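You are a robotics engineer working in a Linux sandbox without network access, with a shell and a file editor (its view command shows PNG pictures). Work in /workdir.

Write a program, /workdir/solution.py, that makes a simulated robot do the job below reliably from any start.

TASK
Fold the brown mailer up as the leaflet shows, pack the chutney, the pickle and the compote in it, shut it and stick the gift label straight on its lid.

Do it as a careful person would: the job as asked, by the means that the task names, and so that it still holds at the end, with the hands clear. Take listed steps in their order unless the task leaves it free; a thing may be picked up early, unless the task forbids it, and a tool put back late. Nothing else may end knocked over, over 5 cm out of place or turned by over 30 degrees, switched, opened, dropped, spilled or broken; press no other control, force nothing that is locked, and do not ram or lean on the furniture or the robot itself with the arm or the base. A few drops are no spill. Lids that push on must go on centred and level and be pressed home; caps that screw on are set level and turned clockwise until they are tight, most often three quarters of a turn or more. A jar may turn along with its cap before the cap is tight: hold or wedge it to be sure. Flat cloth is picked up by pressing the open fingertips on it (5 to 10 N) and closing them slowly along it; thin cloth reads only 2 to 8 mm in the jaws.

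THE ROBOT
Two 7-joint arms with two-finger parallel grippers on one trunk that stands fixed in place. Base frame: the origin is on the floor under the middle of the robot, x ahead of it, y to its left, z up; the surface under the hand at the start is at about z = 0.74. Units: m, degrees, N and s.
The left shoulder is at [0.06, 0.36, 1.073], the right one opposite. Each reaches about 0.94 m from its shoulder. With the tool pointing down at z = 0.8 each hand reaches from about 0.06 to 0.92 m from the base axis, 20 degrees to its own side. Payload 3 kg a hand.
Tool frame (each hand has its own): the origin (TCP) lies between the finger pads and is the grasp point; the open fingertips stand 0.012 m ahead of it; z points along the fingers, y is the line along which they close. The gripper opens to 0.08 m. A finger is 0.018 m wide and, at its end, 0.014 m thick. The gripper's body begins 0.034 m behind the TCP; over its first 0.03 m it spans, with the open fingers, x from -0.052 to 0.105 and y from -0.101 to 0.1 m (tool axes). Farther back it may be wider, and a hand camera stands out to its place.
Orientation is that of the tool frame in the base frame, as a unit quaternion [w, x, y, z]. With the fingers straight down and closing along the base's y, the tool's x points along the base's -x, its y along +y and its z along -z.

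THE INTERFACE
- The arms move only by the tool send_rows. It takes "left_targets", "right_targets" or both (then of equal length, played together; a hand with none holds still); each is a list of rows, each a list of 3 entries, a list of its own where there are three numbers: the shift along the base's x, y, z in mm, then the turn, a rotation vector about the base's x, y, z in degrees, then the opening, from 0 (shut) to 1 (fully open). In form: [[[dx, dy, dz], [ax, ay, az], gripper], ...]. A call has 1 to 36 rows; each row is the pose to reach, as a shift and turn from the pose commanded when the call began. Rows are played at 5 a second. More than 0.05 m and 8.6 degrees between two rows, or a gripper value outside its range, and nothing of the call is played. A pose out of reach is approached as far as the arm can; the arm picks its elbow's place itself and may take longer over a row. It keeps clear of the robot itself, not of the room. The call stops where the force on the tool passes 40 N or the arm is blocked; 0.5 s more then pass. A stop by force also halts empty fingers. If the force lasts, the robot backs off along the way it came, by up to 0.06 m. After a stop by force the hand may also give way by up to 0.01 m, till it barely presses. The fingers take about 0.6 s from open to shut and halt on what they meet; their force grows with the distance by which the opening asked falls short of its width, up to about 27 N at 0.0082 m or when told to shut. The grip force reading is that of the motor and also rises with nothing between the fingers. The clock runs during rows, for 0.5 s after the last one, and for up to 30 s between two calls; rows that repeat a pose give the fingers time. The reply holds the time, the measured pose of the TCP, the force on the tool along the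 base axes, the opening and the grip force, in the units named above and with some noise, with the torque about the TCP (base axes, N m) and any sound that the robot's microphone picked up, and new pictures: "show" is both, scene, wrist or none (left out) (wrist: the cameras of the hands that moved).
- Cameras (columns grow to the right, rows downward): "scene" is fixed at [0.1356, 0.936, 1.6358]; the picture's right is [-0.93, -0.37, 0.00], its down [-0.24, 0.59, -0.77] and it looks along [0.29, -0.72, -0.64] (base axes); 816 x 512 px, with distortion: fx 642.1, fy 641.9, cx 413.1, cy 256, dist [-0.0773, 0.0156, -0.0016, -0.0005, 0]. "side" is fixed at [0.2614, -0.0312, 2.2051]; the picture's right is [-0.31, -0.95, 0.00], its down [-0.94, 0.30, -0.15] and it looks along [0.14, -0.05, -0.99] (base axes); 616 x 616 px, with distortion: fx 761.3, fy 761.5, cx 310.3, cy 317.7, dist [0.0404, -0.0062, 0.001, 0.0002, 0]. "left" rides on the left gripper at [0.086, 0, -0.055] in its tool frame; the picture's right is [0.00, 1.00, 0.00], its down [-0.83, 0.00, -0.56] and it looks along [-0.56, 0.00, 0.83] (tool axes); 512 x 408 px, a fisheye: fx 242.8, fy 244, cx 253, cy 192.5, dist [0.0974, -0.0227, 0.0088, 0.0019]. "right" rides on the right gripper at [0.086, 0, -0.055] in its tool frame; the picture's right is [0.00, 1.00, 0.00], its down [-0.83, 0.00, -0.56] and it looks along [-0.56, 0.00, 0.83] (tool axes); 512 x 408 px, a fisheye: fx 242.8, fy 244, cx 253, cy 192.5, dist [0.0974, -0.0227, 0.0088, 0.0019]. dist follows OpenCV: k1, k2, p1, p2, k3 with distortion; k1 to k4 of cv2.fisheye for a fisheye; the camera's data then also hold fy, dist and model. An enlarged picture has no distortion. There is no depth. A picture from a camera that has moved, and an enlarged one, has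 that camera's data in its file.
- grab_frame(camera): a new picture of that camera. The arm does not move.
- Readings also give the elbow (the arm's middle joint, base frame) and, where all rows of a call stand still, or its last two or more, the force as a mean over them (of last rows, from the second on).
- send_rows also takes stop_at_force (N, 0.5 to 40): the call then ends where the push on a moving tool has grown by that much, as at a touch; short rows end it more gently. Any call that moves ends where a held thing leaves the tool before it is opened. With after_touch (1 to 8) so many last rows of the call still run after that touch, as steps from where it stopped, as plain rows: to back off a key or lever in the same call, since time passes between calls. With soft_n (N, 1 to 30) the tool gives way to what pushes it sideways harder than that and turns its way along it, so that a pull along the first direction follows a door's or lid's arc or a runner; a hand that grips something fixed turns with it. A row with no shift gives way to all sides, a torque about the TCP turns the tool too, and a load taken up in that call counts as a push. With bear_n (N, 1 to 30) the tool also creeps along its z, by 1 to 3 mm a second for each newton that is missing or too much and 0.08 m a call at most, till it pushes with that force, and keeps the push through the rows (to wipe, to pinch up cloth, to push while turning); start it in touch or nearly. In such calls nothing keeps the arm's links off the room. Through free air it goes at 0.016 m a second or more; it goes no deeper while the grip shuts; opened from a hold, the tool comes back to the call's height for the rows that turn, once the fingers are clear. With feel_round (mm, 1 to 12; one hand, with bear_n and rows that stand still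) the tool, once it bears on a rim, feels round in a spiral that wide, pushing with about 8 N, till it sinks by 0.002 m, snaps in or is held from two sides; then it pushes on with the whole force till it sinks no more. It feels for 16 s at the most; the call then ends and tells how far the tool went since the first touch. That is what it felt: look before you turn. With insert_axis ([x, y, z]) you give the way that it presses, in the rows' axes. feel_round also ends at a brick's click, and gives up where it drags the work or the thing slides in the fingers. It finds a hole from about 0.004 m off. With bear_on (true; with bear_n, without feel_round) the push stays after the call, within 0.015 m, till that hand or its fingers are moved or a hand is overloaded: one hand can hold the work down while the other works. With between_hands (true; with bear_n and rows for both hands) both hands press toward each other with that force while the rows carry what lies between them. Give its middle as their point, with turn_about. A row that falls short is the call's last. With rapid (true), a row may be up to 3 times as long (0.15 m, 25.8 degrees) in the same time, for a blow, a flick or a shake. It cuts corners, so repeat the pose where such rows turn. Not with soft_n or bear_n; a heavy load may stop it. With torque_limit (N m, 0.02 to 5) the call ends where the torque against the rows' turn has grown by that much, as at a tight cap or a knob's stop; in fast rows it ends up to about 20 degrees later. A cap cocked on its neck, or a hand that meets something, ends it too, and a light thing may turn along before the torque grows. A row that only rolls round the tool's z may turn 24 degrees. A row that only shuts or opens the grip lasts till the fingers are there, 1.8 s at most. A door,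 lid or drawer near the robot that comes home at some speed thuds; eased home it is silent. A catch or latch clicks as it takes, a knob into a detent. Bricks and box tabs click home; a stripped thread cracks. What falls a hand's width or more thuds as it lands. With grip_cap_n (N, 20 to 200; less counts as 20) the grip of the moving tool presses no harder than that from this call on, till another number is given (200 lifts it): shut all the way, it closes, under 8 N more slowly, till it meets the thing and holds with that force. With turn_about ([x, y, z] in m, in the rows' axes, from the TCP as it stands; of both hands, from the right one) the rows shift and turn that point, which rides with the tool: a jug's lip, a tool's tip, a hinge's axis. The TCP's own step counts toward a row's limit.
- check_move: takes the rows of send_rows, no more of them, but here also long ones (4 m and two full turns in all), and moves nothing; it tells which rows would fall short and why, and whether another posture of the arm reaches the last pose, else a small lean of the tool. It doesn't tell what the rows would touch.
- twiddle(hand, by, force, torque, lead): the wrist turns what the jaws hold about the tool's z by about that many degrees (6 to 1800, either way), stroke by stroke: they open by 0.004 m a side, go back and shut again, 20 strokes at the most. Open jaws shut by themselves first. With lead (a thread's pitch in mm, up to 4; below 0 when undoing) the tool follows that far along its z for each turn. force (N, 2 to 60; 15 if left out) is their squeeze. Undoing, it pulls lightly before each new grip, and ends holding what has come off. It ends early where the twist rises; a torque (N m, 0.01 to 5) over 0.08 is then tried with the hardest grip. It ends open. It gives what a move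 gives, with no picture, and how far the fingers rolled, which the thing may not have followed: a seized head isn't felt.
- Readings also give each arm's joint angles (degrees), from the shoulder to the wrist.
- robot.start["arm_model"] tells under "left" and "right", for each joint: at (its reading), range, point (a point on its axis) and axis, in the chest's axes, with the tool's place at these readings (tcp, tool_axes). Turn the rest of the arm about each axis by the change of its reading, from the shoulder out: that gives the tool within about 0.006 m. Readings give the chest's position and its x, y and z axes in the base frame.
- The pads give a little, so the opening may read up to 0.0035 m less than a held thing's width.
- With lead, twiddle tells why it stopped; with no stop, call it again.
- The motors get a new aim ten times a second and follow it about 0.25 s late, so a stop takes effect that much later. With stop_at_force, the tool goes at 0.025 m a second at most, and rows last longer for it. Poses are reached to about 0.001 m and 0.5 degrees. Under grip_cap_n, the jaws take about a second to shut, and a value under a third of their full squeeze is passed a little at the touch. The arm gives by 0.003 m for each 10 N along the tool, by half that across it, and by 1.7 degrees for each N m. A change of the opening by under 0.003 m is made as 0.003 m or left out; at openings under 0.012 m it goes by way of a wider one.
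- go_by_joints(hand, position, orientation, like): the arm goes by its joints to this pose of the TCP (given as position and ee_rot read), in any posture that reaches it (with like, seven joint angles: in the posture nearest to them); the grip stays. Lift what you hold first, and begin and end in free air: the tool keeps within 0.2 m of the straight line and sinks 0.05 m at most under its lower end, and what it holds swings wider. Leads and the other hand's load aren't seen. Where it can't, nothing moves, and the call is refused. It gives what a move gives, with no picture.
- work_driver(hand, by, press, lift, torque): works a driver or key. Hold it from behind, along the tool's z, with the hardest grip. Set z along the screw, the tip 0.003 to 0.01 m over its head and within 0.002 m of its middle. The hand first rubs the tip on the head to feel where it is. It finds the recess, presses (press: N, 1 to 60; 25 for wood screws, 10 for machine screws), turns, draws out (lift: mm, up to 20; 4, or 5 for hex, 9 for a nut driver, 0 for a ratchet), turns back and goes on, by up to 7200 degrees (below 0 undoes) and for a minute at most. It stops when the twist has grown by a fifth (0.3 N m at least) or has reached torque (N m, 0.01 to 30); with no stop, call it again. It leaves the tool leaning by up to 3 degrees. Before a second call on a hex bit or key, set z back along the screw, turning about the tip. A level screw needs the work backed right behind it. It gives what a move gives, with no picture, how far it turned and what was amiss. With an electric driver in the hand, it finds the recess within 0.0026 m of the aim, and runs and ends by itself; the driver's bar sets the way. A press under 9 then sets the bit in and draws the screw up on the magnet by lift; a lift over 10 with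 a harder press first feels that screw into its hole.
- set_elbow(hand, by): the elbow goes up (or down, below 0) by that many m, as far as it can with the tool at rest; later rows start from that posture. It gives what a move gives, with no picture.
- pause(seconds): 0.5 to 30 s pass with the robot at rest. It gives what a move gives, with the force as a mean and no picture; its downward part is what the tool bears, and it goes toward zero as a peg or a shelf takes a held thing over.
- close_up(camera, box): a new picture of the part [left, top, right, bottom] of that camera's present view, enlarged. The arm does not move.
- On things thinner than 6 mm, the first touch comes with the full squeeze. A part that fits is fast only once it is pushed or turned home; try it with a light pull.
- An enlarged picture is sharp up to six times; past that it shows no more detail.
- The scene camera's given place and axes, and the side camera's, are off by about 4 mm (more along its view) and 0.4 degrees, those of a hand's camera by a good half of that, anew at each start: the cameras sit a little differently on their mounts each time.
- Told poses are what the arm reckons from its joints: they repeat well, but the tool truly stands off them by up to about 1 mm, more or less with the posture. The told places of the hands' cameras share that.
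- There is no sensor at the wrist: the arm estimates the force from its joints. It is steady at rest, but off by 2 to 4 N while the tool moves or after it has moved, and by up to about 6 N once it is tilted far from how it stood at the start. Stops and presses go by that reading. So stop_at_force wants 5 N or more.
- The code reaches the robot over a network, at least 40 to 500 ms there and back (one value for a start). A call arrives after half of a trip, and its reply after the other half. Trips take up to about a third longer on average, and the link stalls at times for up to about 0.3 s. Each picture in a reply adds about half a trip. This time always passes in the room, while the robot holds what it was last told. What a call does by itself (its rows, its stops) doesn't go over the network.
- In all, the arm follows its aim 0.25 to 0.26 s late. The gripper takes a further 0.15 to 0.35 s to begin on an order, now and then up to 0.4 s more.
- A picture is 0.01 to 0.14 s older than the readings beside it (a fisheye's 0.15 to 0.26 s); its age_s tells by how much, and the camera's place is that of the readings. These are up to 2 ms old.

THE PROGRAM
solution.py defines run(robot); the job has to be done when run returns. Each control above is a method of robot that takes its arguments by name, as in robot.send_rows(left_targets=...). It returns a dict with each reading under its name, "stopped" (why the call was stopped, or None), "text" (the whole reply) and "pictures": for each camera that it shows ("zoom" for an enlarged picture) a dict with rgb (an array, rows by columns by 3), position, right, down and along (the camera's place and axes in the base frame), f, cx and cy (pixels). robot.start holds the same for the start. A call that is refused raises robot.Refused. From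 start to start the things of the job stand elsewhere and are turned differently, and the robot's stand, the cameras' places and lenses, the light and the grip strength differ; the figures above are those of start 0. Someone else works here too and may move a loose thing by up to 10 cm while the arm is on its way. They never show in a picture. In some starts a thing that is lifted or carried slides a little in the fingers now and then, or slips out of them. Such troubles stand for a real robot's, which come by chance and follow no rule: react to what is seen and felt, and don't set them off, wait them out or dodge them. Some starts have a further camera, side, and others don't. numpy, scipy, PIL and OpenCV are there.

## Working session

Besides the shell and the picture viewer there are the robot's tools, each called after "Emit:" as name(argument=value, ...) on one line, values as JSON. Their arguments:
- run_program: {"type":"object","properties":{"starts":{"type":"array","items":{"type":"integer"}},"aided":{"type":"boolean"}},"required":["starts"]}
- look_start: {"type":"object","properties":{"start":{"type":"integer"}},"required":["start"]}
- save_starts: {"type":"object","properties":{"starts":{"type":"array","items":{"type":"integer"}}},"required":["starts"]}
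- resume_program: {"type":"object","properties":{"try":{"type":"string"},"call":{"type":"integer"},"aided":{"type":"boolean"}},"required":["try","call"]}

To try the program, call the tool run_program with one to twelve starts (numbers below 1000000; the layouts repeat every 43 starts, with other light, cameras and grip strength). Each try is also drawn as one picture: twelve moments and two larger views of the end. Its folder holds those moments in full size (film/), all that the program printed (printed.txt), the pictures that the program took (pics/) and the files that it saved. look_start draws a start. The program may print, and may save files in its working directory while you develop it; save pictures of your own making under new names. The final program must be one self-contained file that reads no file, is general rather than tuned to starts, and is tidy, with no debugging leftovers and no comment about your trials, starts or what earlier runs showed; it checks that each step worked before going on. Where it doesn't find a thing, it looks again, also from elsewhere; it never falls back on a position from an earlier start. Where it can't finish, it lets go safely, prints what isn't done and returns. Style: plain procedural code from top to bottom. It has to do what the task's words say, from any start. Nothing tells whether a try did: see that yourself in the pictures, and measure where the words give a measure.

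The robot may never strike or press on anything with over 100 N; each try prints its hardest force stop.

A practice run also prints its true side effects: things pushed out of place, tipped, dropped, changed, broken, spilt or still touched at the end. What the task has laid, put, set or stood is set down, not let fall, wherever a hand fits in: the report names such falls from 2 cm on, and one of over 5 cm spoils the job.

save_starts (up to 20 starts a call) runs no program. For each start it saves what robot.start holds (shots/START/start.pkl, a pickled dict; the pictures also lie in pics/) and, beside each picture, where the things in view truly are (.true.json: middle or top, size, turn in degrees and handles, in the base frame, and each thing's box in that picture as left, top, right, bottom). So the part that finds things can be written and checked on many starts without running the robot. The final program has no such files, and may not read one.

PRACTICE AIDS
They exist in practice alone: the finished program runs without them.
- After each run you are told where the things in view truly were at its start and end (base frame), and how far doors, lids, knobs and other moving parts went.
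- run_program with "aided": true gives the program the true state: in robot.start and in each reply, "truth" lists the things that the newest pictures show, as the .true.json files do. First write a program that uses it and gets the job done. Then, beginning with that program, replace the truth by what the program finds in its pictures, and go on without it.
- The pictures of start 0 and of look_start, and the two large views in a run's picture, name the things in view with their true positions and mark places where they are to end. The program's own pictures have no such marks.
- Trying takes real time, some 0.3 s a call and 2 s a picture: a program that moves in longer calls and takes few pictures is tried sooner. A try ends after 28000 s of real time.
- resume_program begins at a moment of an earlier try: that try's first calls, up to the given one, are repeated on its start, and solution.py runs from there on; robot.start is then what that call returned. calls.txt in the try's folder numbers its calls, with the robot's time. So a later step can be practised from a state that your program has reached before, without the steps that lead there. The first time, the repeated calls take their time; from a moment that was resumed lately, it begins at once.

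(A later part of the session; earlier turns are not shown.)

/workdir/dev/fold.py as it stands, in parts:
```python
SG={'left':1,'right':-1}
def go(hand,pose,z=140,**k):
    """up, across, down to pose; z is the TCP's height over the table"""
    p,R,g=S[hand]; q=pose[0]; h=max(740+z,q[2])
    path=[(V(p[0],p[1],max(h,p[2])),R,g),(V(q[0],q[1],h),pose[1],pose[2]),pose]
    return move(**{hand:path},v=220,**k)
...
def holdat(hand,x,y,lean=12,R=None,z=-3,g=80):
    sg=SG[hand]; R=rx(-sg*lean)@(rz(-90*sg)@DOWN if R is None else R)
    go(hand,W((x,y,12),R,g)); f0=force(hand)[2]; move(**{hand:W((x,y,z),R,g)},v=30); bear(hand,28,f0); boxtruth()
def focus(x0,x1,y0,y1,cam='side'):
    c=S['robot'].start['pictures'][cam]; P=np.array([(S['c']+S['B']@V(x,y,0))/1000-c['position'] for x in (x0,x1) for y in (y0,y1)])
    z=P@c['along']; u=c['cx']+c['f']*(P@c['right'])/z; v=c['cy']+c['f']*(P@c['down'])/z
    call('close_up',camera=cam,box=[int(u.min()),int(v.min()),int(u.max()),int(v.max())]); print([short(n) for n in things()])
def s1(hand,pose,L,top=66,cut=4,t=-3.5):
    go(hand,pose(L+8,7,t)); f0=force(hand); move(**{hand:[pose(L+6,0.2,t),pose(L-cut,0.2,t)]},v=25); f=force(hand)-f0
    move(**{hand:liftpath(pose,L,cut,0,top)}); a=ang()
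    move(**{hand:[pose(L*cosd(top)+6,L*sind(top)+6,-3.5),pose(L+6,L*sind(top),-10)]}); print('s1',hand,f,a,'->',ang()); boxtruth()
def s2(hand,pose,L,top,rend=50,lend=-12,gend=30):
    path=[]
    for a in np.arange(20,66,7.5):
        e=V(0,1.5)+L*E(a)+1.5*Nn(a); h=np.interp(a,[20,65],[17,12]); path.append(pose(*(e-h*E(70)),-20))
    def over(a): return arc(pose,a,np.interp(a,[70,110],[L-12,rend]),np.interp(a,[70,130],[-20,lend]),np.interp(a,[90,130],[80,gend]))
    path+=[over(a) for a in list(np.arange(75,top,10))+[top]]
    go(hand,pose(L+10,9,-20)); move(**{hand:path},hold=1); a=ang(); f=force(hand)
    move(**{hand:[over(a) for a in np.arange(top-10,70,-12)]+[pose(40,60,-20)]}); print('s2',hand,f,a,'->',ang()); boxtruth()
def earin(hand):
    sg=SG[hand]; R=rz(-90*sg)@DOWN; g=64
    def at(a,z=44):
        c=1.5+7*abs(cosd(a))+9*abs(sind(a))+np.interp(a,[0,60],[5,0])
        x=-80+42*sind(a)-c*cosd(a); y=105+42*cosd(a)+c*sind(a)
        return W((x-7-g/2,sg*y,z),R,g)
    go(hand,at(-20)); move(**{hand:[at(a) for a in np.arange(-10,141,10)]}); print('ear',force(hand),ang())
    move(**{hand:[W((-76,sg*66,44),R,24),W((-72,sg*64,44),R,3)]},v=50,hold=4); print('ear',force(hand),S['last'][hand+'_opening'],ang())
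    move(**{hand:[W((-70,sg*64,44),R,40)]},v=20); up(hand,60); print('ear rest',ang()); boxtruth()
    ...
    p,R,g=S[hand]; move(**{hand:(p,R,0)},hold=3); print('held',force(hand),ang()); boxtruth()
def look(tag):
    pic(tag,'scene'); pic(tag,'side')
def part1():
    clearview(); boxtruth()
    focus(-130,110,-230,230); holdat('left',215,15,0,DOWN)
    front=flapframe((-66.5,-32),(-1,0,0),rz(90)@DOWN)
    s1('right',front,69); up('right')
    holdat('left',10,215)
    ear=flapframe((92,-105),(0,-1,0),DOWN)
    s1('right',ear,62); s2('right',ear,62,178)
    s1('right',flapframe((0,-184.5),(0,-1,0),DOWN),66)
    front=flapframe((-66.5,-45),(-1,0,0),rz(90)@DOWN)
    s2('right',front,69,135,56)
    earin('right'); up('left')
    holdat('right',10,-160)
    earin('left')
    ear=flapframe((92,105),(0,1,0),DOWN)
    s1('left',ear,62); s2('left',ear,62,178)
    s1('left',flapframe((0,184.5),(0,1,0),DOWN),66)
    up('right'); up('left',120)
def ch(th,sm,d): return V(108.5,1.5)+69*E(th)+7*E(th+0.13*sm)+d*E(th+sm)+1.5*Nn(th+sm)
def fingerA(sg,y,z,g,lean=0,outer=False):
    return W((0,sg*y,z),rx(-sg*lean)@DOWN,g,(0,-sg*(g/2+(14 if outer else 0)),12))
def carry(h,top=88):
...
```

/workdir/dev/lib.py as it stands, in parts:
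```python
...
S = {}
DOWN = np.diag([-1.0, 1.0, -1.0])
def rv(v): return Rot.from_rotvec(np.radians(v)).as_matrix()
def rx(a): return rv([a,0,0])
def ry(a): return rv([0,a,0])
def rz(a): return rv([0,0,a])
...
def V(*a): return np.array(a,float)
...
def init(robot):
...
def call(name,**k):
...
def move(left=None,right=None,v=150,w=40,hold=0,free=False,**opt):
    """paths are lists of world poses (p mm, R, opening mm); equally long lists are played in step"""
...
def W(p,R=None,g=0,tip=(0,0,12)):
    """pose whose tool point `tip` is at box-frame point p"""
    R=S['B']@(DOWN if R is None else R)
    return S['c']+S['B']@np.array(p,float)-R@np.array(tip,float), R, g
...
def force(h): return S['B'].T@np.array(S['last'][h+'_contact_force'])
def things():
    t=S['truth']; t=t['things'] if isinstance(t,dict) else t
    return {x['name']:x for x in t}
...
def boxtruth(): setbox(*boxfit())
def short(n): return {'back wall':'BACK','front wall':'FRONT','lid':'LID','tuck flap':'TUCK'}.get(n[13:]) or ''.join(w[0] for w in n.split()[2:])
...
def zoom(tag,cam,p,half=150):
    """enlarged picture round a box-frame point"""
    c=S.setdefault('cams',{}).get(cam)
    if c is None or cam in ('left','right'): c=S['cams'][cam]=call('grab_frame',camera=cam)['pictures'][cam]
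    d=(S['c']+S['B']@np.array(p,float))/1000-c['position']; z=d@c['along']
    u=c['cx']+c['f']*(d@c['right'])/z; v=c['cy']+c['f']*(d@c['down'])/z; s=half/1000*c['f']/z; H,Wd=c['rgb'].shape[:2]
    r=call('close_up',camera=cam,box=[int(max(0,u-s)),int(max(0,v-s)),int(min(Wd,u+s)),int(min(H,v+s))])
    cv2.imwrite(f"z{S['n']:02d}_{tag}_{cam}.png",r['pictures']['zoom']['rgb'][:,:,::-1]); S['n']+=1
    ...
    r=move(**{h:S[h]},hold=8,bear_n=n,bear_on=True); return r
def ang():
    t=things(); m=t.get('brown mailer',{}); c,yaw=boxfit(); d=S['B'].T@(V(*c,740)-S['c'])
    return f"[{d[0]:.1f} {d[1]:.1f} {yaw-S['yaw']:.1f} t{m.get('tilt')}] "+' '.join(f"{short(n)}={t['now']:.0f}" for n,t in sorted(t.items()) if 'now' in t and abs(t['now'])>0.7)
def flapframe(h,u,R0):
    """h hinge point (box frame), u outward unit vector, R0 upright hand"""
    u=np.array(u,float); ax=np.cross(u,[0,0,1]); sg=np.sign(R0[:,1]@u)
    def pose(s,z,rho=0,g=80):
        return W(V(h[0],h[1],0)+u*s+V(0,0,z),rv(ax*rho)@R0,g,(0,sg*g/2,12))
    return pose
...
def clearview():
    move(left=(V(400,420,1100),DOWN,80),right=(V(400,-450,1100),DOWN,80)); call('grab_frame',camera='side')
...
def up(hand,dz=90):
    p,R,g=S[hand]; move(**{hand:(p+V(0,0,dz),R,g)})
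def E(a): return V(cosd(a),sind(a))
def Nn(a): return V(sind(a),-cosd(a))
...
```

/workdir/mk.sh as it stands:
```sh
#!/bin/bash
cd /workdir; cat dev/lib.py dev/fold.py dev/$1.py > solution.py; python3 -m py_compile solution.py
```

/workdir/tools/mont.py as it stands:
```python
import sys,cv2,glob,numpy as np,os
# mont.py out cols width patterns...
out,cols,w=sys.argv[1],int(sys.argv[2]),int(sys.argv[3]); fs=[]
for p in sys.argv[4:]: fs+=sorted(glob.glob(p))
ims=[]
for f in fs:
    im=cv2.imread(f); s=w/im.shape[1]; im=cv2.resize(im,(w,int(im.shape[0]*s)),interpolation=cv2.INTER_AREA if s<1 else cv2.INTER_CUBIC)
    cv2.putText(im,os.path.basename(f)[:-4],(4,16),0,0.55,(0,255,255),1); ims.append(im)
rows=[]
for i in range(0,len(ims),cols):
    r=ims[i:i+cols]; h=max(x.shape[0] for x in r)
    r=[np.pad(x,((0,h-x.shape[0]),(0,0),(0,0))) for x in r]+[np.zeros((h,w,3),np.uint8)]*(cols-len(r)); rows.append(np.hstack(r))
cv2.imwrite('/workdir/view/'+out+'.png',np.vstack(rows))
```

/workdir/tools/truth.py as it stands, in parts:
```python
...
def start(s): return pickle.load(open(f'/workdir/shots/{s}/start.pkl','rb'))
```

View /workdir/runs/027_start12/z00_a_scene.png

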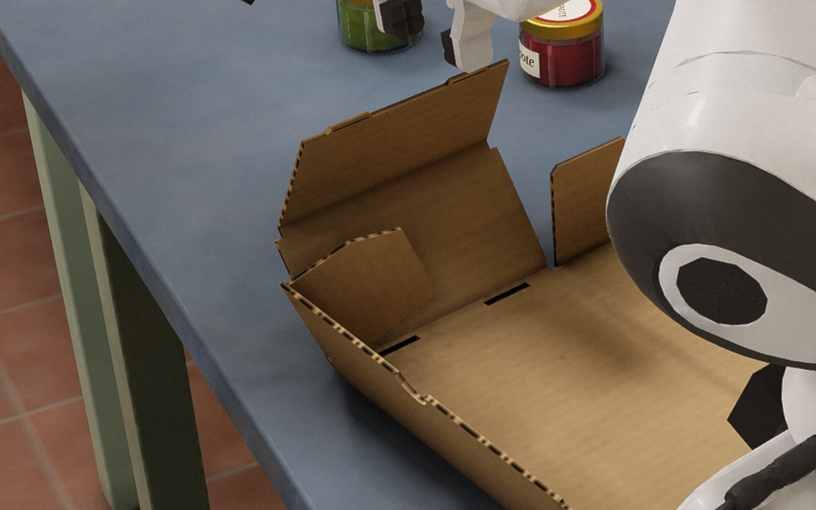

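```bash
cd /workdir
cat >> dev/fold.py <<'EOF'
def claw(sg,th,dirn,d,extra=0,h=10):
    """finger A's inner corner on the inner wall, finger B's pad on the ridge"""
    a=ch(th,dirn-th,d); r=V(108.5,1.5)+73*E(th)+1.5*Nn(th); u=r-a; L=np.linalg.norm(u)
    lean=max(0,-np.degrees(np.arctan2(u[1],u[0]))+np.degrees(np.arcsin(h/L)))
    return fingerA(sg,*a,u@E(-lean)+extra,lean)
EOF
cat > dev/e14.py <<'EOF'
def run(robot):
    init(robot); call('grab_frame',camera='side'); boxtruth(); print(ang(),force('right'))
    h='left'; sg=1
    go(h,fingerA(sg,195,100,66,40))
    move(**{h:[fingerA(sg,*ch(44,d-44,50),66,40) for d in (100,115,130,146)]}); print('A',force(h),ang())
    move(**{h:claw(sg,48,148,48)},hold=2); print('claw',force(h),ang())
    for t,d in ((65,158),(80,170),(88,185)):
        move(**{h:claw(sg,t,d,48)}); print(t,force(h),ang())
    for dirn,d in ((205,46),(225,46),(243,50)):
        move(**{h:claw(sg,90,dirn,d)},v=60); print(dirn,force(h),ang())
    for g,z in ((20,33),(13,33),(0,33),(0,30),(0,27),(0,24)):
        r=move(**{h:W((0,sg*(110.5-max(g,10)/2),z),DOWN,g)},v=60,hold=2); print(g,z,force(h),S['last'][h+'_opening'],ang())
        if r['stopped']: break
    zoom('a','left',(0,100,30),130)
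    p,R,_=S[h]; move(**{h:(p,R,40)},hold=3); print('open',ang()); up(h); print('end',ang())
    zoom('a','scene',(0,100,30),130)
EOF
./mk.sh e14; sed -n 60,72p runs/027_start12/calls.txt
```

```text
60 126.9 s grab_frame
61 127.1 s grab_frame
62 129.5 s send_rows
63 134.0 s send_rows
64 136.6 s send_rows
65 138.7 s send_rows
66 140.9 s send_rows
67 142.9 s send_rows
68 144.2 s send_rows
69 146.0 s send_rows
70 147.0 s send_rows
71 148.7 s send_rows
72 150.3 s send_rows
```

Emit:
resume_program(try="027_start12", call=70, aided=true)

```text
start 12: the program ran to its end; ended at 167 s after 17 calls; force stops 3, the hardest at 57 N; side effects: jam box right front ear is still touched; picture: runs/028_start12/film.png
truly, at the start (base frame, m): brown mailer middle [0.461, -0.05, 0.741], turned -81.0 degrees; chutney middle [0.749, 0.117, 0.762], turned -11.0 degrees; brown mailer inside top [0.465, -0.05, 0.743], turned -81.0 degrees; pickle middle [0.563, 0.342, 0.762], turned -173.0 degrees; compote middle [0.644, 0.242, 0.762], turned -111.0 degrees; gift label middle [0.583, -0.459, 0.815], turned -76.0 degrees; brown mailer left inner wall middle [0.426, 0.165, 0.742], turned to 0.0 degrees (shut 90.0, open 0.0); brown mailer left back ear middle [0.538, 0.099, 0.742], turned to 0.0 degrees (shut 90.0, open 0.0); brown mailer left wall top middle [0.432, 0.128, 0.742], turned to 0.0 degrees (shut 90.0, open 0.0); brown mailer left outer wall middle [0.438, 0.091, 0.742], turned to 0.0 degrees (shut 90.0, open 0.0); brown mailer right wall top middle [0.491, -0.229, 0.742], turned to 0.0 degrees (shut 90.0, open 0.0); brown mailer right outer wall middle [0.485, -0.191, 0.742], turned to 0.0 degrees (shut 90.0, open 0.0); brown mailer right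 inner wall middle [0.497, -0.265, 0.742], turned to 0.0 degrees (shut 90.0, open 0.0); brown mailer left lid wing middle [0.64, 0.104, 0.742], turned to 0.0 degrees (shut 90.0, open 0.0); brown mailer right front ear middle [0.385, -0.2, 0.741], turned to 0.0 degrees (shut 90.0, open 0.0); brown mailer right back ear middle [0.582, -0.167, 0.742], turned to 0.0 degrees (shut 90.0, open 0.0)
truly, at the end (base frame, m): brown mailer middle [0.492, -0.072, 0.742], turned -77.0 degrees; chutney middle [0.748, 0.133, 0.762], turned -5.0 degrees; brown mailer inside top [0.496, -0.071, 0.743], turned -77.0 degrees; pickle middle [0.563, 0.342, 0.762], turned -173.0 degrees; compote middle [0.644, 0.242, 0.762], turned -111.0 degrees; gift label middle [0.583, -0.459, 0.815], turned -76.0 degrees; brown mailer right outer wall middle [0.525, -0.211, 0.742], turned to 0.0 degrees (shut 90.0, open 0.0); brown mailer right wall top middle [0.533, -0.248, 0.742], turned to 1.0 degrees (shut 90.0, open 0.0); brown mailer right inner wall middle [0.541, -0.281, 0.757], turned to 25.4 degrees (shut 90.0, open 0.0); brown mailer right front ear middle [0.443, -0.222, 0.771], turned to -6.3 degrees (shut 90.0, open 0.0); brown mailer left inner wall middle [0.459, 0.066, 0.83], turned to 58.8 degrees (shut 90.0, open 0.0); brown mailer right back ear middle [0.613, -0.151, 0.772], turned to 90.5 degrees (shut 90.0, open 0.0); brown mailer left wall top middle [0.456, 0.079, 0.797], turned to 8.2 degrees (shut 90.0, open 0.0); brown mailer left front ear middle [0.419, 0.018, 0.783], turned to 90.3 degrees (shut 90.0, open 0.0); brown mailer left outer wall middle [0.462, 0.055, 0.768], turned to 49.4 degrees (shut 90.0, open 0.0); brown mailer front wall middle [0.415, -0.09, 0.773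], turned to 68.5 degrees (shut 90.0, open 0.0)
truly, parts that move: brown mailer left inner wall turns from 90 (shut) to 0 (open) degrees: 0 at the start, 0 to 154.3 on the way, 58.8 at the end; brown mailer left back ear turns from 90 (shut) to 0 (open) degrees: 0 at the start, 0 to 91 on the way, 90.7 at the end; brown mailer left wall top turns from 90 (shut) to 0 (open) degrees: 0 at the start, 0 to 23.6 on the way, 8.2 at the end; brown mailer left outer wall turns from 90 (shut) to 0 (open) degrees: 0 at the start, 0 to 93 on the way, 49.4 at the end; brown mailer right wall top turns from 90 (shut) to 0 (open) degrees: 0 at the start, 0 to 1.4 on the way, 1 at the end; brown mailer right outer wall turns from 90 (shut) to 0 (open) degrees: 0 at the start, -0.1 to 0.1 on the way, 0 at the end; brown mailer right inner wall turns from 90 (shut) to 0 (open) degrees: 0 at the start, 0 to 25.4 on the way, 25.4 at the end; brown mailer left lid wing turns from 90 (shut) to 0 (open) degrees: 0 at the start, 0 to 0 on the way, 0 at the end
resume match 0.39681187850673216
[0.0 0.0 0.0 t0] lbe=91 lfe=93 liw=50 low=40 lwt=6 rbe=91 rfe=-6 riw=25 rwt=1 [-6.1  3.5 28.6]
A [-0.6  2.3 -0.8] [0.4 0.0 -0.2 t0] lbe=91 lfe=93 liw=89 low=47 lwt=11 rbe=91 rfe=-6 riw=25 rwt=1
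claw [-1.8 -0.4 -0.8] [0.4 0.0 -0.2 t0] lbe=91 lfe=93 liw=87 low=49 lwt=11 rbe=91 rfe=-6 riw=25 rwt=1
65 [-2.   1.3 -1.6] [0.4 0.0 -0.2 t0] lbe=91 lfe=93 liw=80 low=67 lwt=10 rbe=91 rfe=-6 riw=25 rwt=1
80 [-0.3  1.4 -0.4] [0.4 0.0 -0.2 t0] lbe=91 lfe=93 liw=78 low=82 lwt=10 rbe=91 rfe=-6 riw=25 rwt=1
88 [ 0.4  1.9 -0.8] [0.4 0.0 -0.2 t0] lbe=91 lfe=93 liw=84 low=90 lwt=11 rbe=91 rfe=-6 riw=25 rwt=1
205 [-4.  -0.4 17.6] [0.4 0.0 -0.2 t0] lbe=91 lfe=96 liw=96 low=92 lwt=4 rbe=91 rfe=-6 riw=25 rwt=1
  STOP stopped in row 2 (left hand): the force on the tool passed its limit at 44 N (the readings
225 [ 0.7 -0.4  6.1] [0.9 -6.1 -0.3 t0] lbe=91 lfe=93 liw=98 low=91 lwt=4 rbe=91 rfe=-6 riw=25 rwt=1
  STOP stopped in row 4 (left hand): the force on the tool passed its limit at 57 N (the readings
243 [0.4 0.1 6.5] [2.9 -11.8 -0.2 t0] lbe=91 lfe=92 liw=94 low=91 lwt=8 rbe=91 rfe=-6 riw=25 rwt=1
  STOP stopped in row 3 (left hand): the force on the tool passed its limit at 54 N (the readings
20 33 [-0.7  1.4 10.3] 0.036 [3.8 -19.2 0.0 t0] lbe=91 lfe=98 liw=91 low=93 lwt=9 rbe=90 rfe=-6 riw=25 rwt=1
open [3.1 -20.2 0.3 t0] lbe=91 lfe=91 liw=88 low=89 lwt=10 rbe=90 rfe=-6 riw=25 rwt=1
end [3.3 -21.7 0.5 t0] FRONT=69 lfe=90 liw=59 low=49 lwt=8 rbe=90 rfe=-6 riw=25 rwt=1
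```

```bash
cd /workdir
python3 - <<'EOF'
s=open('/workdir/dev/fold.py').read()
a=s.index('def earin'); b=s.index('def look')
s=s[:a]+s[b:]
a=s.index('def part1'); b=s.index('def ch(')
s=s[:a]+s[b:]
s+='''
def stroke(h,sx,w0,w1,lean,keep=False):
    """pinch the ear of the back (sx=1) or front wall and turn it rigidly from w0 to w1"""
    sg=SG[h]
    def at(w,g,out=0):
        q=V(66.5,1.5)+50*E(w)+42*E(w+90); t=lean-(w-w0); q=q+out*E(90-t)
        return W((sx*q[0],sg*105,q[1]),ry(sx*t)@DOWN,g,(0,0,0))
    go(h,at(w0,40,35)); move(**{h:at(w0,40)}); move(**{h:at(w0,0)},hold=4); print('pinch',force(h),S['last'][h+'_opening'],ang())
    move(**{h:[at(w,0) for w in np.linspace(w0,w1,9)[1:]]}); print('stroke',force(h),ang())
    if keep: return
    w=0.565*w1-4
    move(**{h:[at(x,0) for x in np.linspace(w1,w,5)[1:]]}); move(**{h:at(w,40)},hold=2); move(**{h:at(w,40,45)}); print('rest',ang()); boxtruth()
def flaps(h):
    sg=SG[h]
    for x in (92,-92):
        ear=flapframe((x,sg*105),(0,sg,0),DOWN)
        s1(h,ear,62); s2(h,ear,62,178)
    s1(h,flapframe((0,sg*184.5),(0,sg,0),DOWN),66)
def part1():
    clearview(); boxtruth()
    holdat('right',0,-215); flaps('left'); up('left'); up('right')
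    holdat('left',0,160,18); flaps('right')
    stroke('right',-1,0,86,35); up('right'); up('left')
    holdat('right',0,-160,18)
    stroke('left',1,0,52,50); stroke('left',1,20,72,52); stroke('left',1,32,89,56,True)
def barpose(w,hh,lean,g=40,y=-68):
    e=V(66.5,1.5)+69*E(w)+1.5*Nn(w)
    return W((-e[0]-3,y,e[1]),rz(-20)@rx(10)@ry(lean)@rz(90)@DOWN,g,(0,g/2,12-hh))
'''
open('/workdir/dev/fold.py','w').write(s)
EOF
cat > dev/e15.py <<'EOF'
def run(robot):
    init(robot); part1(); look('a')
EOF
./mk.sh e15
```

```text
(no output)
```

Emit:
run_program(starts=[12], aided=true)

```text
start 12: the program ran to its end; ended at 174 s after 78 calls; force stops 0; side effects: jam box left back ear is still touched; jam box right side is still touched; picture: runs/029_start12/film.png
truly, at the start (base frame, m): brown mailer middle [0.461, -0.05, 0.741], turned -81.0 degrees; chutney middle [0.749, 0.117, 0.762], turned -11.0 degrees; brown mailer inside top [0.465, -0.05, 0.743], turned -81.0 degrees; pickle middle [0.563, 0.342, 0.762], turned -173.0 degrees; compote middle [0.644, 0.242, 0.762], turned -111.0 degrees; gift label middle [0.583, -0.459, 0.815], turned -76.0 degrees; brown mailer left inner wall middle [0.426, 0.165, 0.742], turned to 0.0 degrees (shut 90.0, open 0.0); brown mailer left back ear middle [0.538, 0.099, 0.742], turned to 0.0 degrees (shut 90.0, open 0.0); brown mailer left wall top middle [0.432, 0.128, 0.742], turned to 0.0 degrees (shut 90.0, open 0.0); brown mailer left outer wall middle [0.438, 0.091, 0.742], turned to 0.0 degrees (shut 90.0, open 0.0); brown mailer right wall top middle [0.491, -0.229, 0.742], turned to 0.0 degrees (shut 90.0, open 0.0); brown mailer right outer wall middle [0.485, -0.191, 0.742], turned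 to 0.0 degrees (shut 90.0, open 0.0); brown mailer right inner wall middle [0.497, -0.265, 0.742], turned to 0.0 degrees (shut 90.0, open 0.0); brown mailer left lid wing middle [0.64, 0.104, 0.742], turned to 0.0 degrees (shut 90.0, open 0.0); brown mailer right front ear middle [0.385, -0.2, 0.741], turned to 0.0 degrees (shut 90.0, open 0.0); brown mailer right back ear middle [0.582, -0.167, 0.742], turned to 0.0 degrees (shut 90.0, open 0.0)
truly, at the end (base frame, m): brown mailer middle [0.461, -0.052, 0.741], turned -79.0 degrees; chutney middle [0.749, 0.118, 0.762], turned -11.0 degrees; brown mailer inside top [0.465, -0.051, 0.743], turned -79.0 degrees; pickle middle [0.563, 0.342, 0.762], turned -173.0 degrees; compote middle [0.644, 0.242, 0.762], turned -111.0 degrees; gift label middle [0.583, -0.459, 0.815], turned -76.0 degrees; brown mailer right wall top middle [0.495, -0.23, 0.741], turned to 0.5 degrees (shut 90.0, open 0.0); brown mailer left back ear middle [0.484, 0.059, 0.78], turned to 90.3 degrees (shut 90.0, open 0.0); brown mailer right outer wall middle [0.488, -0.192, 0.741], turned to -0.0 degrees (shut 90.0, open 0.0); brown mailer right inner wall middle [0.501, -0.263, 0.757], turned to 26.6 degrees (shut 90.0, open 0.0); brown mailer left outer wall middle [0.434, 0.088, 0.742], turned to 0.0 degrees (shut 90.0, open 0.0); brown mailer right back ear middle [0.524, -0.146, 0.78], turned to 91.1 degrees (shut 90.0, open 0.0); brown mailer left wall top middle [0.426, 0.125, 0.742], turned to 0.5 degrees (shut 90.0, open 0.0); brown mailer right front ear middle [0.409, -0.169, 0.786], turned to 89.9 degrees (shut 90.0, open 0.0); brown mailer left front ear middle [0.369, 0.036, 0.786], turned to 91.0 degrees (shut 90.0, open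 0.0); brown mailer left lid wing middle [0.53, 0.086, 0.874], turned to 1.2 degrees (shut 90.0, open 0.0)
truly, parts that move: brown mailer left inner wall turns from 90 (shut) to 0 (open) degrees: 0 at the start, -0.1 to 62.8 on the way, 28 at the end; brown mailer left back ear turns from 90 (shut) to 0 (open) degrees: 0 at the start, 0 to 172 on the way, 90.3 at the end; brown mailer left wall top turns from 90 (shut) to 0 (open) degrees: 0 at the start, -0.1 to 3.2 on the way, 0.5 at the end; brown mailer left outer wall turns from 90 (shut) to 0 (open) degrees: 0 at the start, 0 to 0.1 on the way, 0 at the end; brown mailer right wall top turns from 90 (shut) to 0 (open) degrees: 0 at the start, -0.2 to 3.9 on the way, 0.5 at the end; brown mailer right outer wall turns from 90 (shut) to 0 (open) degrees: 0 at the start, -0.1 to 0.5 on the way, -0 at the end; brown mailer right inner wall turns from 90 (shut) to 0 (open) degrees: 0 at the start, 0 to 60.4 on the way, 26.6 at the end; brown mailer left lid wing turns from 90 (shut) to 0 (open) degrees: 0 at the start, 0 to 1.2 on the way, 1.2 at the end
s1 left [ 2.  10.2  3.5] [0.9 -0.4 -0.1 t0] lbe=66 -> [0.9 -0.4 -0.1 t0] lbe=30
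s2 left [-3.1  6.1 13.1] [0.1 -0.0 -0.0 t0] lbe=172 -> [0.1 0.0 0.0 t0] lbe=91
s1 left [-1.5 10.1  1.9] [-0.4 -1.2 0.3 t0] lfe=69 -> [-0.4 -1.2 0.3 t0] lfe=32
s2 left [-4.5  3.7 16.6] [0.0 0.1 -0.0 t0] lfe=172 -> [0.0 0.1 0.0 t0] lfe=91
s1 left [-2.2 13.4  4.8] [-0.1 -0.9 0.1 t0] lbe=91 lfe=91 liw=63 lwt=3 -> [-0.1 -0.9 0.1 t0] lbe=91 lfe=91 liw=28
s1 right [-1.3 -6.6  0.9] [0.3 0.0 0.0 t0] lbe=91 lfe=91 liw=28 rbe=66 -> [0.3 0.1 0.1 t0] lbe=91 lfe=91 liw=28 rbe=30
s2 right [-6.7 -2.5 13.8] [0.1 -0.0 0.0 t0] lbe=91 lfe=91 liw=28 rbe=172 -> [-0.0 -0.0 -0.0 t0] lbe=91 lfe=91 liw=28 rbe=91
s1 right [  0.5 -12.3   5.3] [-0.4 0.7 -0.2 t0] lbe=91 lfe=91 liw=28 rfe=63 -> [-0.4 0.7 -0.2 t0] lbe=91 lfe=91 liw=28 rfe=29
s2 right [-3.8 -1.5 16.7] [-0.0 -0.0 -0.0 t0] lbe=91 lfe=91 liw=28 rfe=172 -> [-0.0 -0.1 -0.0 t0] lbe=91 lfe=91 liw=28 rfe=91
s1 right [ 0.5 -8.7  0. ] [0.2 0.3 0.1 t0] lbe=91 lfe=91 liw=28 rbe=91 rfe=91 riw=60 rwt=4 -> [0.2 0.3 0.1 t0] lbe=91 lfe=91 liw=28 rbe=91 rfe=91 riw=27
pinch [ 0.5 -0.7  0.7] 0.0027 [-0.0 -0.1 -0.0 t0] lbe=91 lfe=91 liw=28 rfe=90 riw=27
stroke [-2.3  0.8  8.7] [2.7 -1.0 0.6 t0] FRONT=82 lbe=91 lfe=91 liw=28 rfe=89 riw=27
rest [2.3 -0.9 0.4 t0] FRONT=39 lbe=91 lfe=91 liw=28 rfe=90 riw=27
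pinch [-1.   0.1 -0.3] 0.0027 [0.2 -0.0 0.0 t0] lbe=91 llw=1 rbe=91 rfe=90 riw=27
stroke [4.1 3.4 0. ] [-1.5 -0.3 0.7 t0] BACK=48 lbe=90 llw=1 rbe=91 rfe=90 riw=27
rest [-1.6 -0.7 0.7 t0] BACK=15 lbe=90 llw=1 rbe=91 rfe=90 riw=27
pinch [ 0.7 -2.6 -0.3] 0.003 [0.2 -0.1 0.0 t0] BACK=15 lbe=90 llw=1 rbe=91 rfe=90 riw=27
stroke [3.8 0.7 4.4] [-0.7 0.2 0.3 t0] BACK=64 lbe=90 llw=1 rbe=91 rfe=90 riw=27
rest [-1.0 -0.0 0.5 t0] BACK=23 lbe=90 llw=1 rbe=91 rfe=90 riw=27
pinch [ 1.  -2.9  3.1] 0.003 [0.3 -0.0 -0.2 t0] BACK=23 lbe=90 llw=1 rbe=91 rfe=90 riw=27
stroke [3.5 1.2 4.4] [0.0 0.2 0.0 t0] lbe=90 lfe=91 llw=1 rbe=91 rfe=90 riw=27
```

```bash
cd /workdir; python3 tools/mont.py m 2 800 'runs/029_start12/v0*' 'runs/029_start12/film/11*'; tail -12 runs/029_start12/calls.txt
```

```text
67 157.0 s send_rows
68 159.3 s send_rows
69 161.6 s send_rows
70 163.9 s send_rows
71 165.7 s send_rows
72 166.8 s send_rows
73 168.6 s send_rows
74 169.6 s send_rows
75 171.7 s send_rows
76 173.9 s send_rows
77 174.1 s grab_frame
78 174.3 s grab_frame
```

View /workdir/view/m.png

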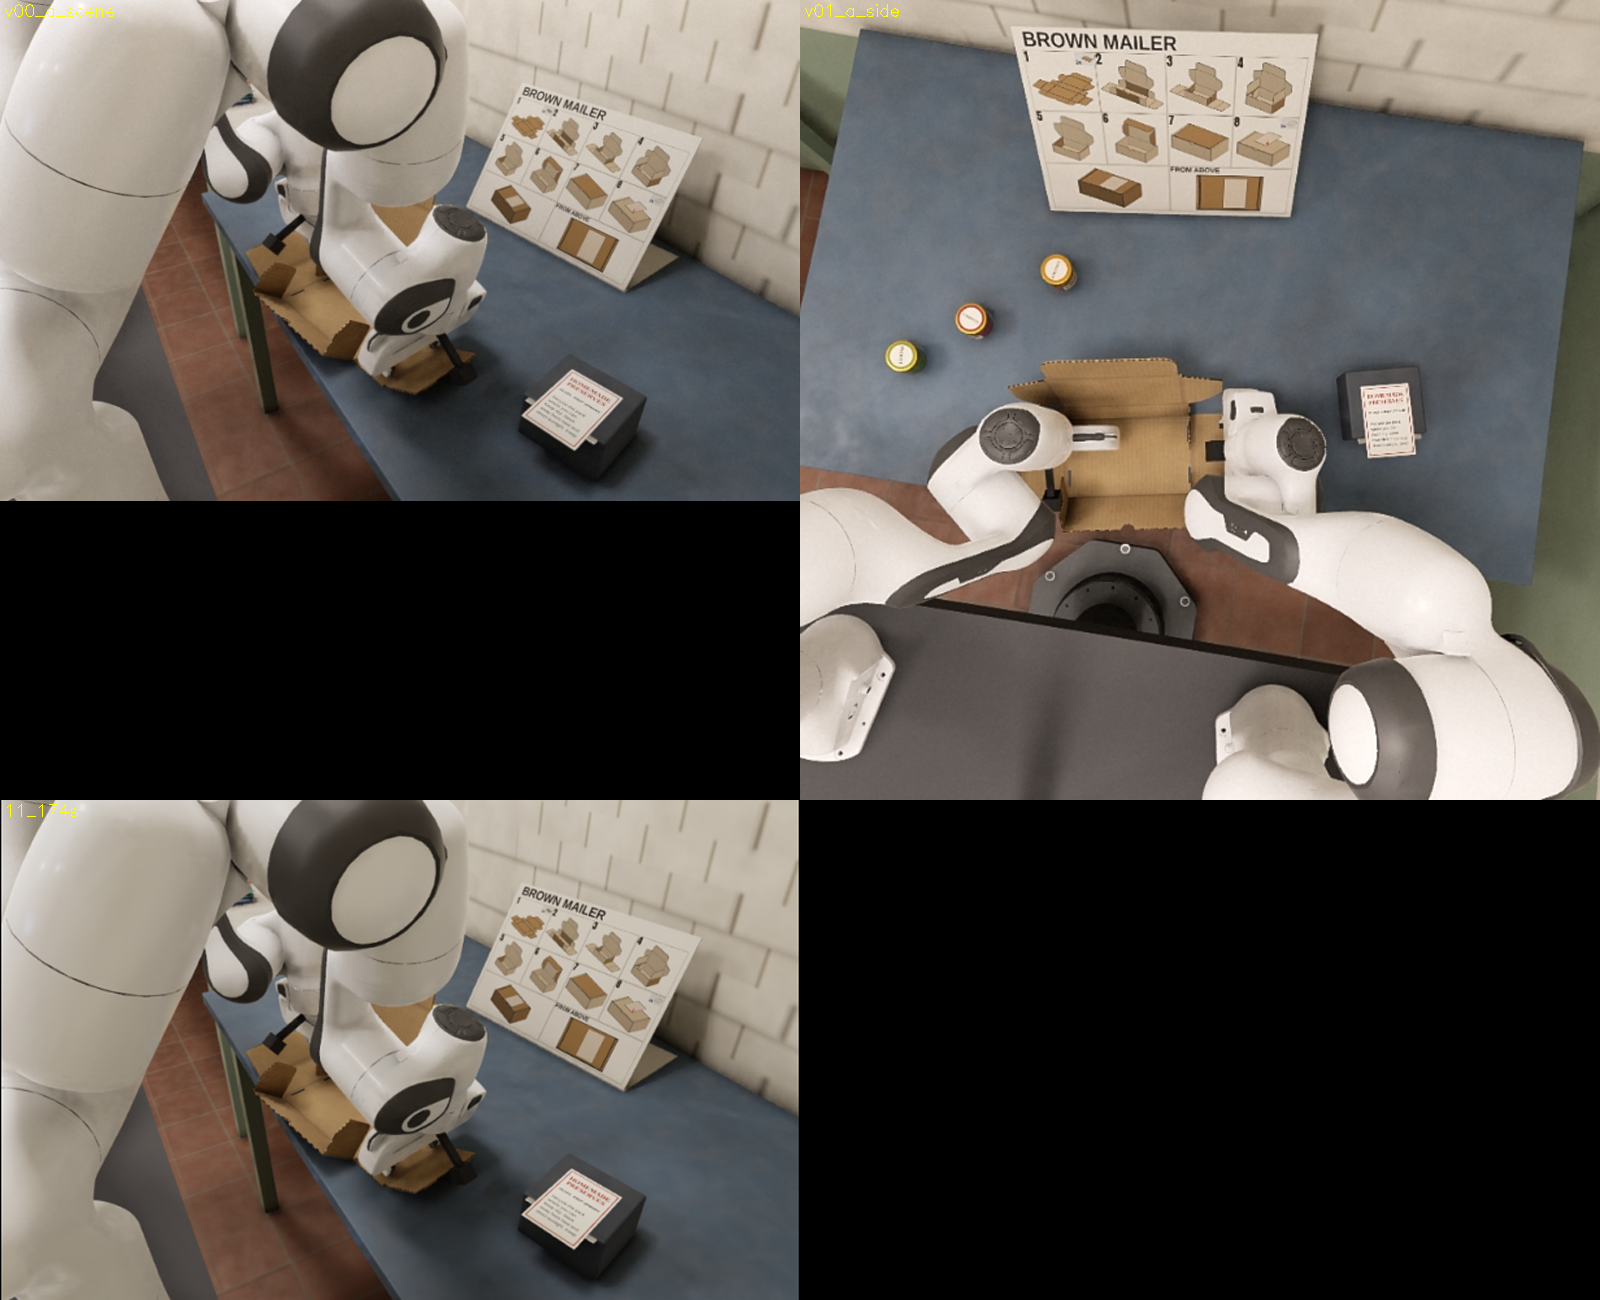

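```bash
cd /workdir; cat >> dev/fold.py <<'EOF'
def turnabout(h,point,axis,deg,n=4):
    p,R,g=S[h]; c=S['c']+S['B']@np.array(point,float); a=S['B']@np.array(axis,float)
    return move(**{h:[(c+rv(a*t)@(p-c),rv(a*t)@R,g) for t in np.linspace(0,deg,n+1)[1:]]})
def now(n): return things()['brown mailer '+n]['now']
EOF
cat > dev/e16.py <<'EOF'
def run(robot):
    init(robot); focus(-140,70,-110,110); boxtruth(); print(ang())
    turnabout('left',(66.5,0,1.5),(0,-1,0),91-now('back wall')); print(force('left'),ang()); boxtruth()
    up('right',60)
    go('right',barpose(30,14,-20),z=170); print(ang())
    for seg in ((40,50,60),(70,80,90)):
        move(right=[barpose(w,np.interp(w,[40,90],[14,22]),np.interp(w,[40,90],[-20,-3])) for w in seg]); print(seg[-1],force('right'),force('left'),ang())
    move(right=barpose(90,24,10)); print('tilt',force('right'),force('left'),ang()); f0=force('right')[2]
    for hh in (28,31,34,37,40,43):
        move(right=barpose(90,hh,10),v=30); print(hh,force('right'),force('left'),ang())
        if force('right')[2]-f0>18: break
    look('a')
    p,R,g=S['left']; move(left=(p,R,40),hold=3); print('open',force('right'),ang()); up('left',70); print('up',force('right'),ang())
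    look('b')
EOF
./mk.sh e16
```

```text
(no output)
```

Emit:
resume_program(try="029_start12", call=76, aided=true)

```text
start 12: the program crashed; ended at 174 s after 0 calls; force stops 0; side effects: jam box left back ear is still touched; jam box right side is still touched; picture: runs/030_start12/film.png
truly, at the start (base frame, m): brown mailer middle [0.461, -0.05, 0.741], turned -81.0 degrees; chutney middle [0.749, 0.117, 0.762], turned -11.0 degrees; brown mailer inside top [0.465, -0.05, 0.743], turned -81.0 degrees; pickle middle [0.563, 0.342, 0.762], turned -173.0 degrees; compote middle [0.644, 0.242, 0.762], turned -111.0 degrees; gift label middle [0.583, -0.459, 0.815], turned -76.0 degrees; brown mailer left inner wall middle [0.426, 0.165, 0.742], turned to 0.0 degrees (shut 90.0, open 0.0); brown mailer left back ear middle [0.538, 0.099, 0.742], turned to 0.0 degrees (shut 90.0, open 0.0); brown mailer left wall top middle [0.432, 0.128, 0.742], turned to 0.0 degrees (shut 90.0, open 0.0); brown mailer left outer wall middle [0.438, 0.091, 0.742], turned to 0.0 degrees (shut 90.0, open 0.0); brown mailer right wall top middle [0.491, -0.229, 0.742], turned to 0.0 degrees (shut 90.0, open 0.0); brown mailer right outer wall middle [0.485, -0.191, 0.742], turned to 0.0 degrees (shut 90.0, open 0.0); brown mailer right inner wall middle [0.497, -0.265, 0.742], turned to 0.0 degrees (shut 90.0, open 0.0); brown mailer left lid wing middle [0.64, 0.104, 0.742], turned to 0.0 degrees (shut 90.0, open 0.0); brown mailer right front ear middle [0.385, -0.2, 0.741], turned to 0.0 degrees (shut 90.0, open 0.0); brown mailer right back ear middle [0.582, -0.167, 0.742], turned to 0.0 degrees (shut 90.0, open 0.0)
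truly, at the end (base frame, m): brown mailer middle [0.461, -0.052, 0.741], turned -79.0 degrees; chutney middle [0.749, 0.118, 0.762], turned -11.0 degrees; brown mailer inside top [0.465, -0.051, 0.743], turned -79.0 degrees; pickle middle [0.563, 0.342, 0.762], turned -173.0 degrees; compote middle [0.644, 0.242, 0.762], turned -111.0 degrees; gift label middle [0.583, -0.459, 0.815], turned -76.0 degrees; brown mailer right wall top middle [0.495, -0.23, 0.741], turned to 0.5 degrees (shut 90.0, open 0.0); brown mailer left back ear middle [0.484, 0.059, 0.78], turned to 90.3 degrees (shut 90.0, open 0.0); brown mailer right outer wall middle [0.488, -0.192, 0.741], turned to -0.0 degrees (shut 90.0, open 0.0); brown mailer right inner wall middle [0.501, -0.263, 0.757], turned to 26.6 degrees (shut 90.0, open 0.0); brown mailer left outer wall middle [0.434, 0.088, 0.742], turned to 0.0 degrees (shut 90.0, open 0.0); brown mailer right back ear middle [0.524, -0.146, 0.78], turned to 91.1 degrees (shut 90.0, open 0.0); brown mailer left wall top middle [0.426, 0.125, 0.742], turned to 0.5 degrees (shut 90.0, open 0.0); brown mailer right front ear middle [0.409, -0.169, 0.786], turned to 89.9 degrees (shut 90.0, open 0.0); brown mailer left front ear middle [0.369, 0.036, 0.786], turned to 91.0 degrees (shut 90.0, open 0.0); brown mailer left lid wing middle [0.53, 0.087, 0.874], turned to 1.2 degrees (shut 90.0, open 0.0)
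truly, parts that move: brown mailer left inner wall turns from 90 (shut) to 0 (open) degrees: 0 at the start, -0.1 to 62.8 on the way, 28 at the end; brown mailer left back ear turns from 90 (shut) to 0 (open) degrees: 0 at the start, 0 to 172 on the way, 90.3 at the end; brown mailer left wall top turns from 90 (shut) to 0 (open) degrees: 0 at the start, -0.1 to 3.2 on the way, 0.5 at the end; brown mailer left outer wall turns from 90 (shut) to 0 (open) degrees: 0 at the start, 0 to 0.1 on the way, 0 at the end; brown mailer right wall top turns from 90 (shut) to 0 (open) degrees: 0 at the start, -0.2 to 3.9 on the way, 0.5 at the end; brown mailer right outer wall turns from 90 (shut) to 0 (open) degrees: 0 at the start, -0.1 to 0.5 on the way, -0 at the end; brown mailer right inner wall turns from 90 (shut) to 0 (open) degrees: 0 at the start, 0 to 60.4 on the way, 26.6 at the end; brown mailer left lid wing turns from 90 (shut) to 0 (open) degrees: 0 at the start, 0 to 1.2 on the way, 1.2 at the end
resume match 0.506449510224529
Traceback (most recent call last):
  File "solution.py", line 252, in run
    init(robot); focus(-140,70,-110,110); boxtruth(); print(ang())
                 ~~~~~^^^^^^^^^^^^^^^^^^
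  File "solution.py", line 186, in focus
    c=S['robot'].start['pictures'][cam]; P=np.array([(S['c']+S['B']@V(x,y,0))/1000-c['position'] for x in (x0,x1) for y in (y0,y1)])
      ~~~~~~~~~~~~~~~~~~~~~~~~~~~~^^^^^
KeyError: 'side'
```

```bash
cd /workdir; python3 - <<'EOF'
s=open('dev/fold.py').read()
s=s.replace("""    c=S['robot'].start['pictures'][cam]; P=""","""    if 'cam'+cam not in S: S['cam'+cam]=call('grab_frame',camera=cam)['pictures'][cam]
    c=S['cam'+cam]; P=""")
s=s.replace("print([short(n) for n in things()])\ndef s1","print(' '.join(short(n) for n in things()))\ndef s1")
open('dev/fold.py','w').write(s)
EOF
sed -i 's/focus(-140,70,-110,110)/focus(-125,60,-120,120)/' dev/e16.py; ./mk.sh e16
```

```text
(no output)
```

Emit:
resume_program(try="029_start12", call=76, aided=true)

```text
start 12: the program crashed; ended at 174 s after 2 calls; force stops 0; side effects: jam box left back ear is still touched; jam box right side is still touched; picture: runs/031_start12/film.png
truly, at the start (base frame, m): brown mailer middle [0.461, -0.05, 0.741], turned -81.0 degrees; chutney middle [0.749, 0.117, 0.762], turned -11.0 degrees; brown mailer inside top [0.465, -0.05, 0.743], turned -81.0 degrees; pickle middle [0.563, 0.342, 0.762], turned -173.0 degrees; compote middle [0.644, 0.242, 0.762], turned -111.0 degrees; gift label middle [0.583, -0.459, 0.815], turned -76.0 degrees; brown mailer left inner wall middle [0.426, 0.165, 0.742], turned to 0.0 degrees (shut 90.0, open 0.0); brown mailer left back ear middle [0.538, 0.099, 0.742], turned to 0.0 degrees (shut 90.0, open 0.0); brown mailer left wall top middle [0.432, 0.128, 0.742], turned to 0.0 degrees (shut 90.0, open 0.0); brown mailer left outer wall middle [0.438, 0.091, 0.742],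 turned to 0.0 degrees (shut 90.0, open 0.0); brown mailer right wall top middle [0.491, -0.229, 0.742], turned to 0.0 degrees (shut 90.0, open 0.0); brown mailer right outer wall middle [0.485, -0.191, 0.742], turned to 0.0 degrees (shut 90.0, open 0.0); brown mailer right inner wall middle [0.497, -0.265, 0.742], turned to 0.0 degrees (shut 90.0, open 0.0); brown mailer left lid wing middle [0.64, 0.104, 0.742], turned to 0.0 degrees (shut 90.0, open 0.0); brown mailer right front ear middle [0.385, -0.2, 0.741], turned to 0.0 degrees (shut 90.0, open 0.0); brown mailer right back ear middle [0.582, -0.167, 0.742], turned to 0.0 degrees (shut 90.0, open 0.0)
truly, at the end (base frame, m): brown mailer middle [0.461, -0.052, 0.741], turned -79.0 degrees; chutney middle [0.749, 0.118, 0.762], turned -11.0 degrees; brown mailer inside top [0.465, -0.051, 0.743], turned -79.0 degrees; pickle middle [0.563, 0.342, 0.762], turned -173.0 degrees; compote middle [0.644, 0.242, 0.762], turned -111.0 degrees; gift label middle [0.583, -0.459, 0.815], turned -76.0 degrees; brown mailer right wall top middle [0.495, -0.23, 0.741], turned to 0.5 degrees (shut 90.0, open 0.0); brown mailer left back ear middle [0.484, 0.059, 0.78], turned to 90.3 degrees (shut 90.0, open 0.0); brown mailer right outer wall middle [0.488, -0.192, 0.741], turned to -0.0 degrees (shut 90.0, open 0.0); brown mailer right inner wall middle [0.501, -0.263, 0.757], turned to 26.6 degrees (shut 90.0, open 0.0); brown mailer left outer wall middle [0.434, 0.088, 0.742], turned to 0.0 degrees (shut 90.0, open 0.0); brown mailer right back ear middle [0.524, -0.146, 0.78], turned to 91.1 degrees (shut 90.0, open 0.0); brown mailer left wall top middle [0.426, 0.125, 0.742], turned to 0.5 degrees (shut 90.0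, open 0.0); brown mailer right front ear middle [0.409, -0.169, 0.786], turned to 89.9 degrees (shut 90.0, open 0.0); brown mailer left front ear middle [0.369, 0.036, 0.786], turned to 91.0 degrees (shut 90.0, open 0.0); brown mailer left lid wing middle [0.53, 0.086, 0.874], turned to 1.2 degrees (shut 90.0, open 0.0)
truly, parts that move: brown mailer left inner wall turns from 90 (shut) to 0 (open) degrees: 0 at the start, 0 to 0 on the way, 0 at the end; brown mailer left back ear turns from 90 (shut) to 0 (open) degrees: 0 at the start, 0 to 90.3 on the way, 90.3 at the end; brown mailer left wall top turns from 90 (shut) to 0 (open) degrees: 0 at the start, 0 to 0.5 on the way, 0.5 at the end; brown mailer left outer wall turns from 90 (shut) to 0 (open) degrees: 0 at the start, 0 to 0 on the way, 0 at the end; brown mailer right wall top turns from 90 (shut) to 0 (open) degrees: 0 at the start, 0 to 0.5 on the way, 0.5 at the end; brown mailer right outer wall turns from 90 (shut) to 0 (open) degrees: 0 at the start, 0 to 0 on the way, -0 at the end; brown mailer right inner wall turns from 90 (shut) to 0 (open) degrees: 0 at the start, 0 to 26.6 on the way, 26.6 at the end; brown mailer left lid wing turns from 90 (shut) to 0 (open) degrees: 0 at the start, 0 to 1.2 on the way, 1.2 at the end
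resume match 0.506449510224529
  i    rwt lbe row riw low rbe lwt rfe lfe llw
[0.0 0.0 0.0 t0] lbe=90 lfe=91 llw=1 rbe=91 rfe=90 riw=27
Traceback (most recent call last):
  File "solution.py", line 254, in run
    turnabout('left',(66.5,0,1.5),(0,-1,0),91-now('back wall')); print(force('left'),ang()); boxtruth()
                                              ~~~^^^^^^^^^^^^^
  File "solution.py", line 251, in now
    def now(n): return things()['brown mailer '+n]['now']
                       ~~~~~~~~^^^^^^^^^^^^^^^^^^^
KeyError: 'brown mailer back wall'
```

```bash
cd /workdir; python3 - <<'EOF'
s=open('dev/lib.py').read()
s=s.replace("""def ang():
    t=things();""","""def walls():
    t=things(); o={}
    for key,names,sx in (('B',('left back ear','right back ear'),1),('F',('left front ear','right front ear'),-1),('L',('left lid wing','right lid wing'),1)):
        for n in names:
            x=t.get('brown mailer '+n)
            if x:
                a=S['B'].T@np.array(x['axis'])*(1 if n[0]=='l' else -1)*sx; o[key]=np.degrees(np.arctan2(a[2],a[0]*sx))
    return o
def ang():
    t=things();""")
s=s.replace("""t{m.get('tilt')}] "+""","""t{m.get('tilt')}] "+''.join(f'{k}{v:.0f} ' for k,v in walls().items())+""")
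s=s.replace("if 'now' in t and abs(t['now'])>0.7)","if 'now' in t and abs(t['now'])>1.5 and not ('ear' in n and abs(t['now']-90.5)<2))")
open('dev/lib.py','w').write(s)
EOF
sed -i "s/now('back wall')/walls()['B']/" dev/e16.py; ./mk.sh e16
```

```text
(no output)
```

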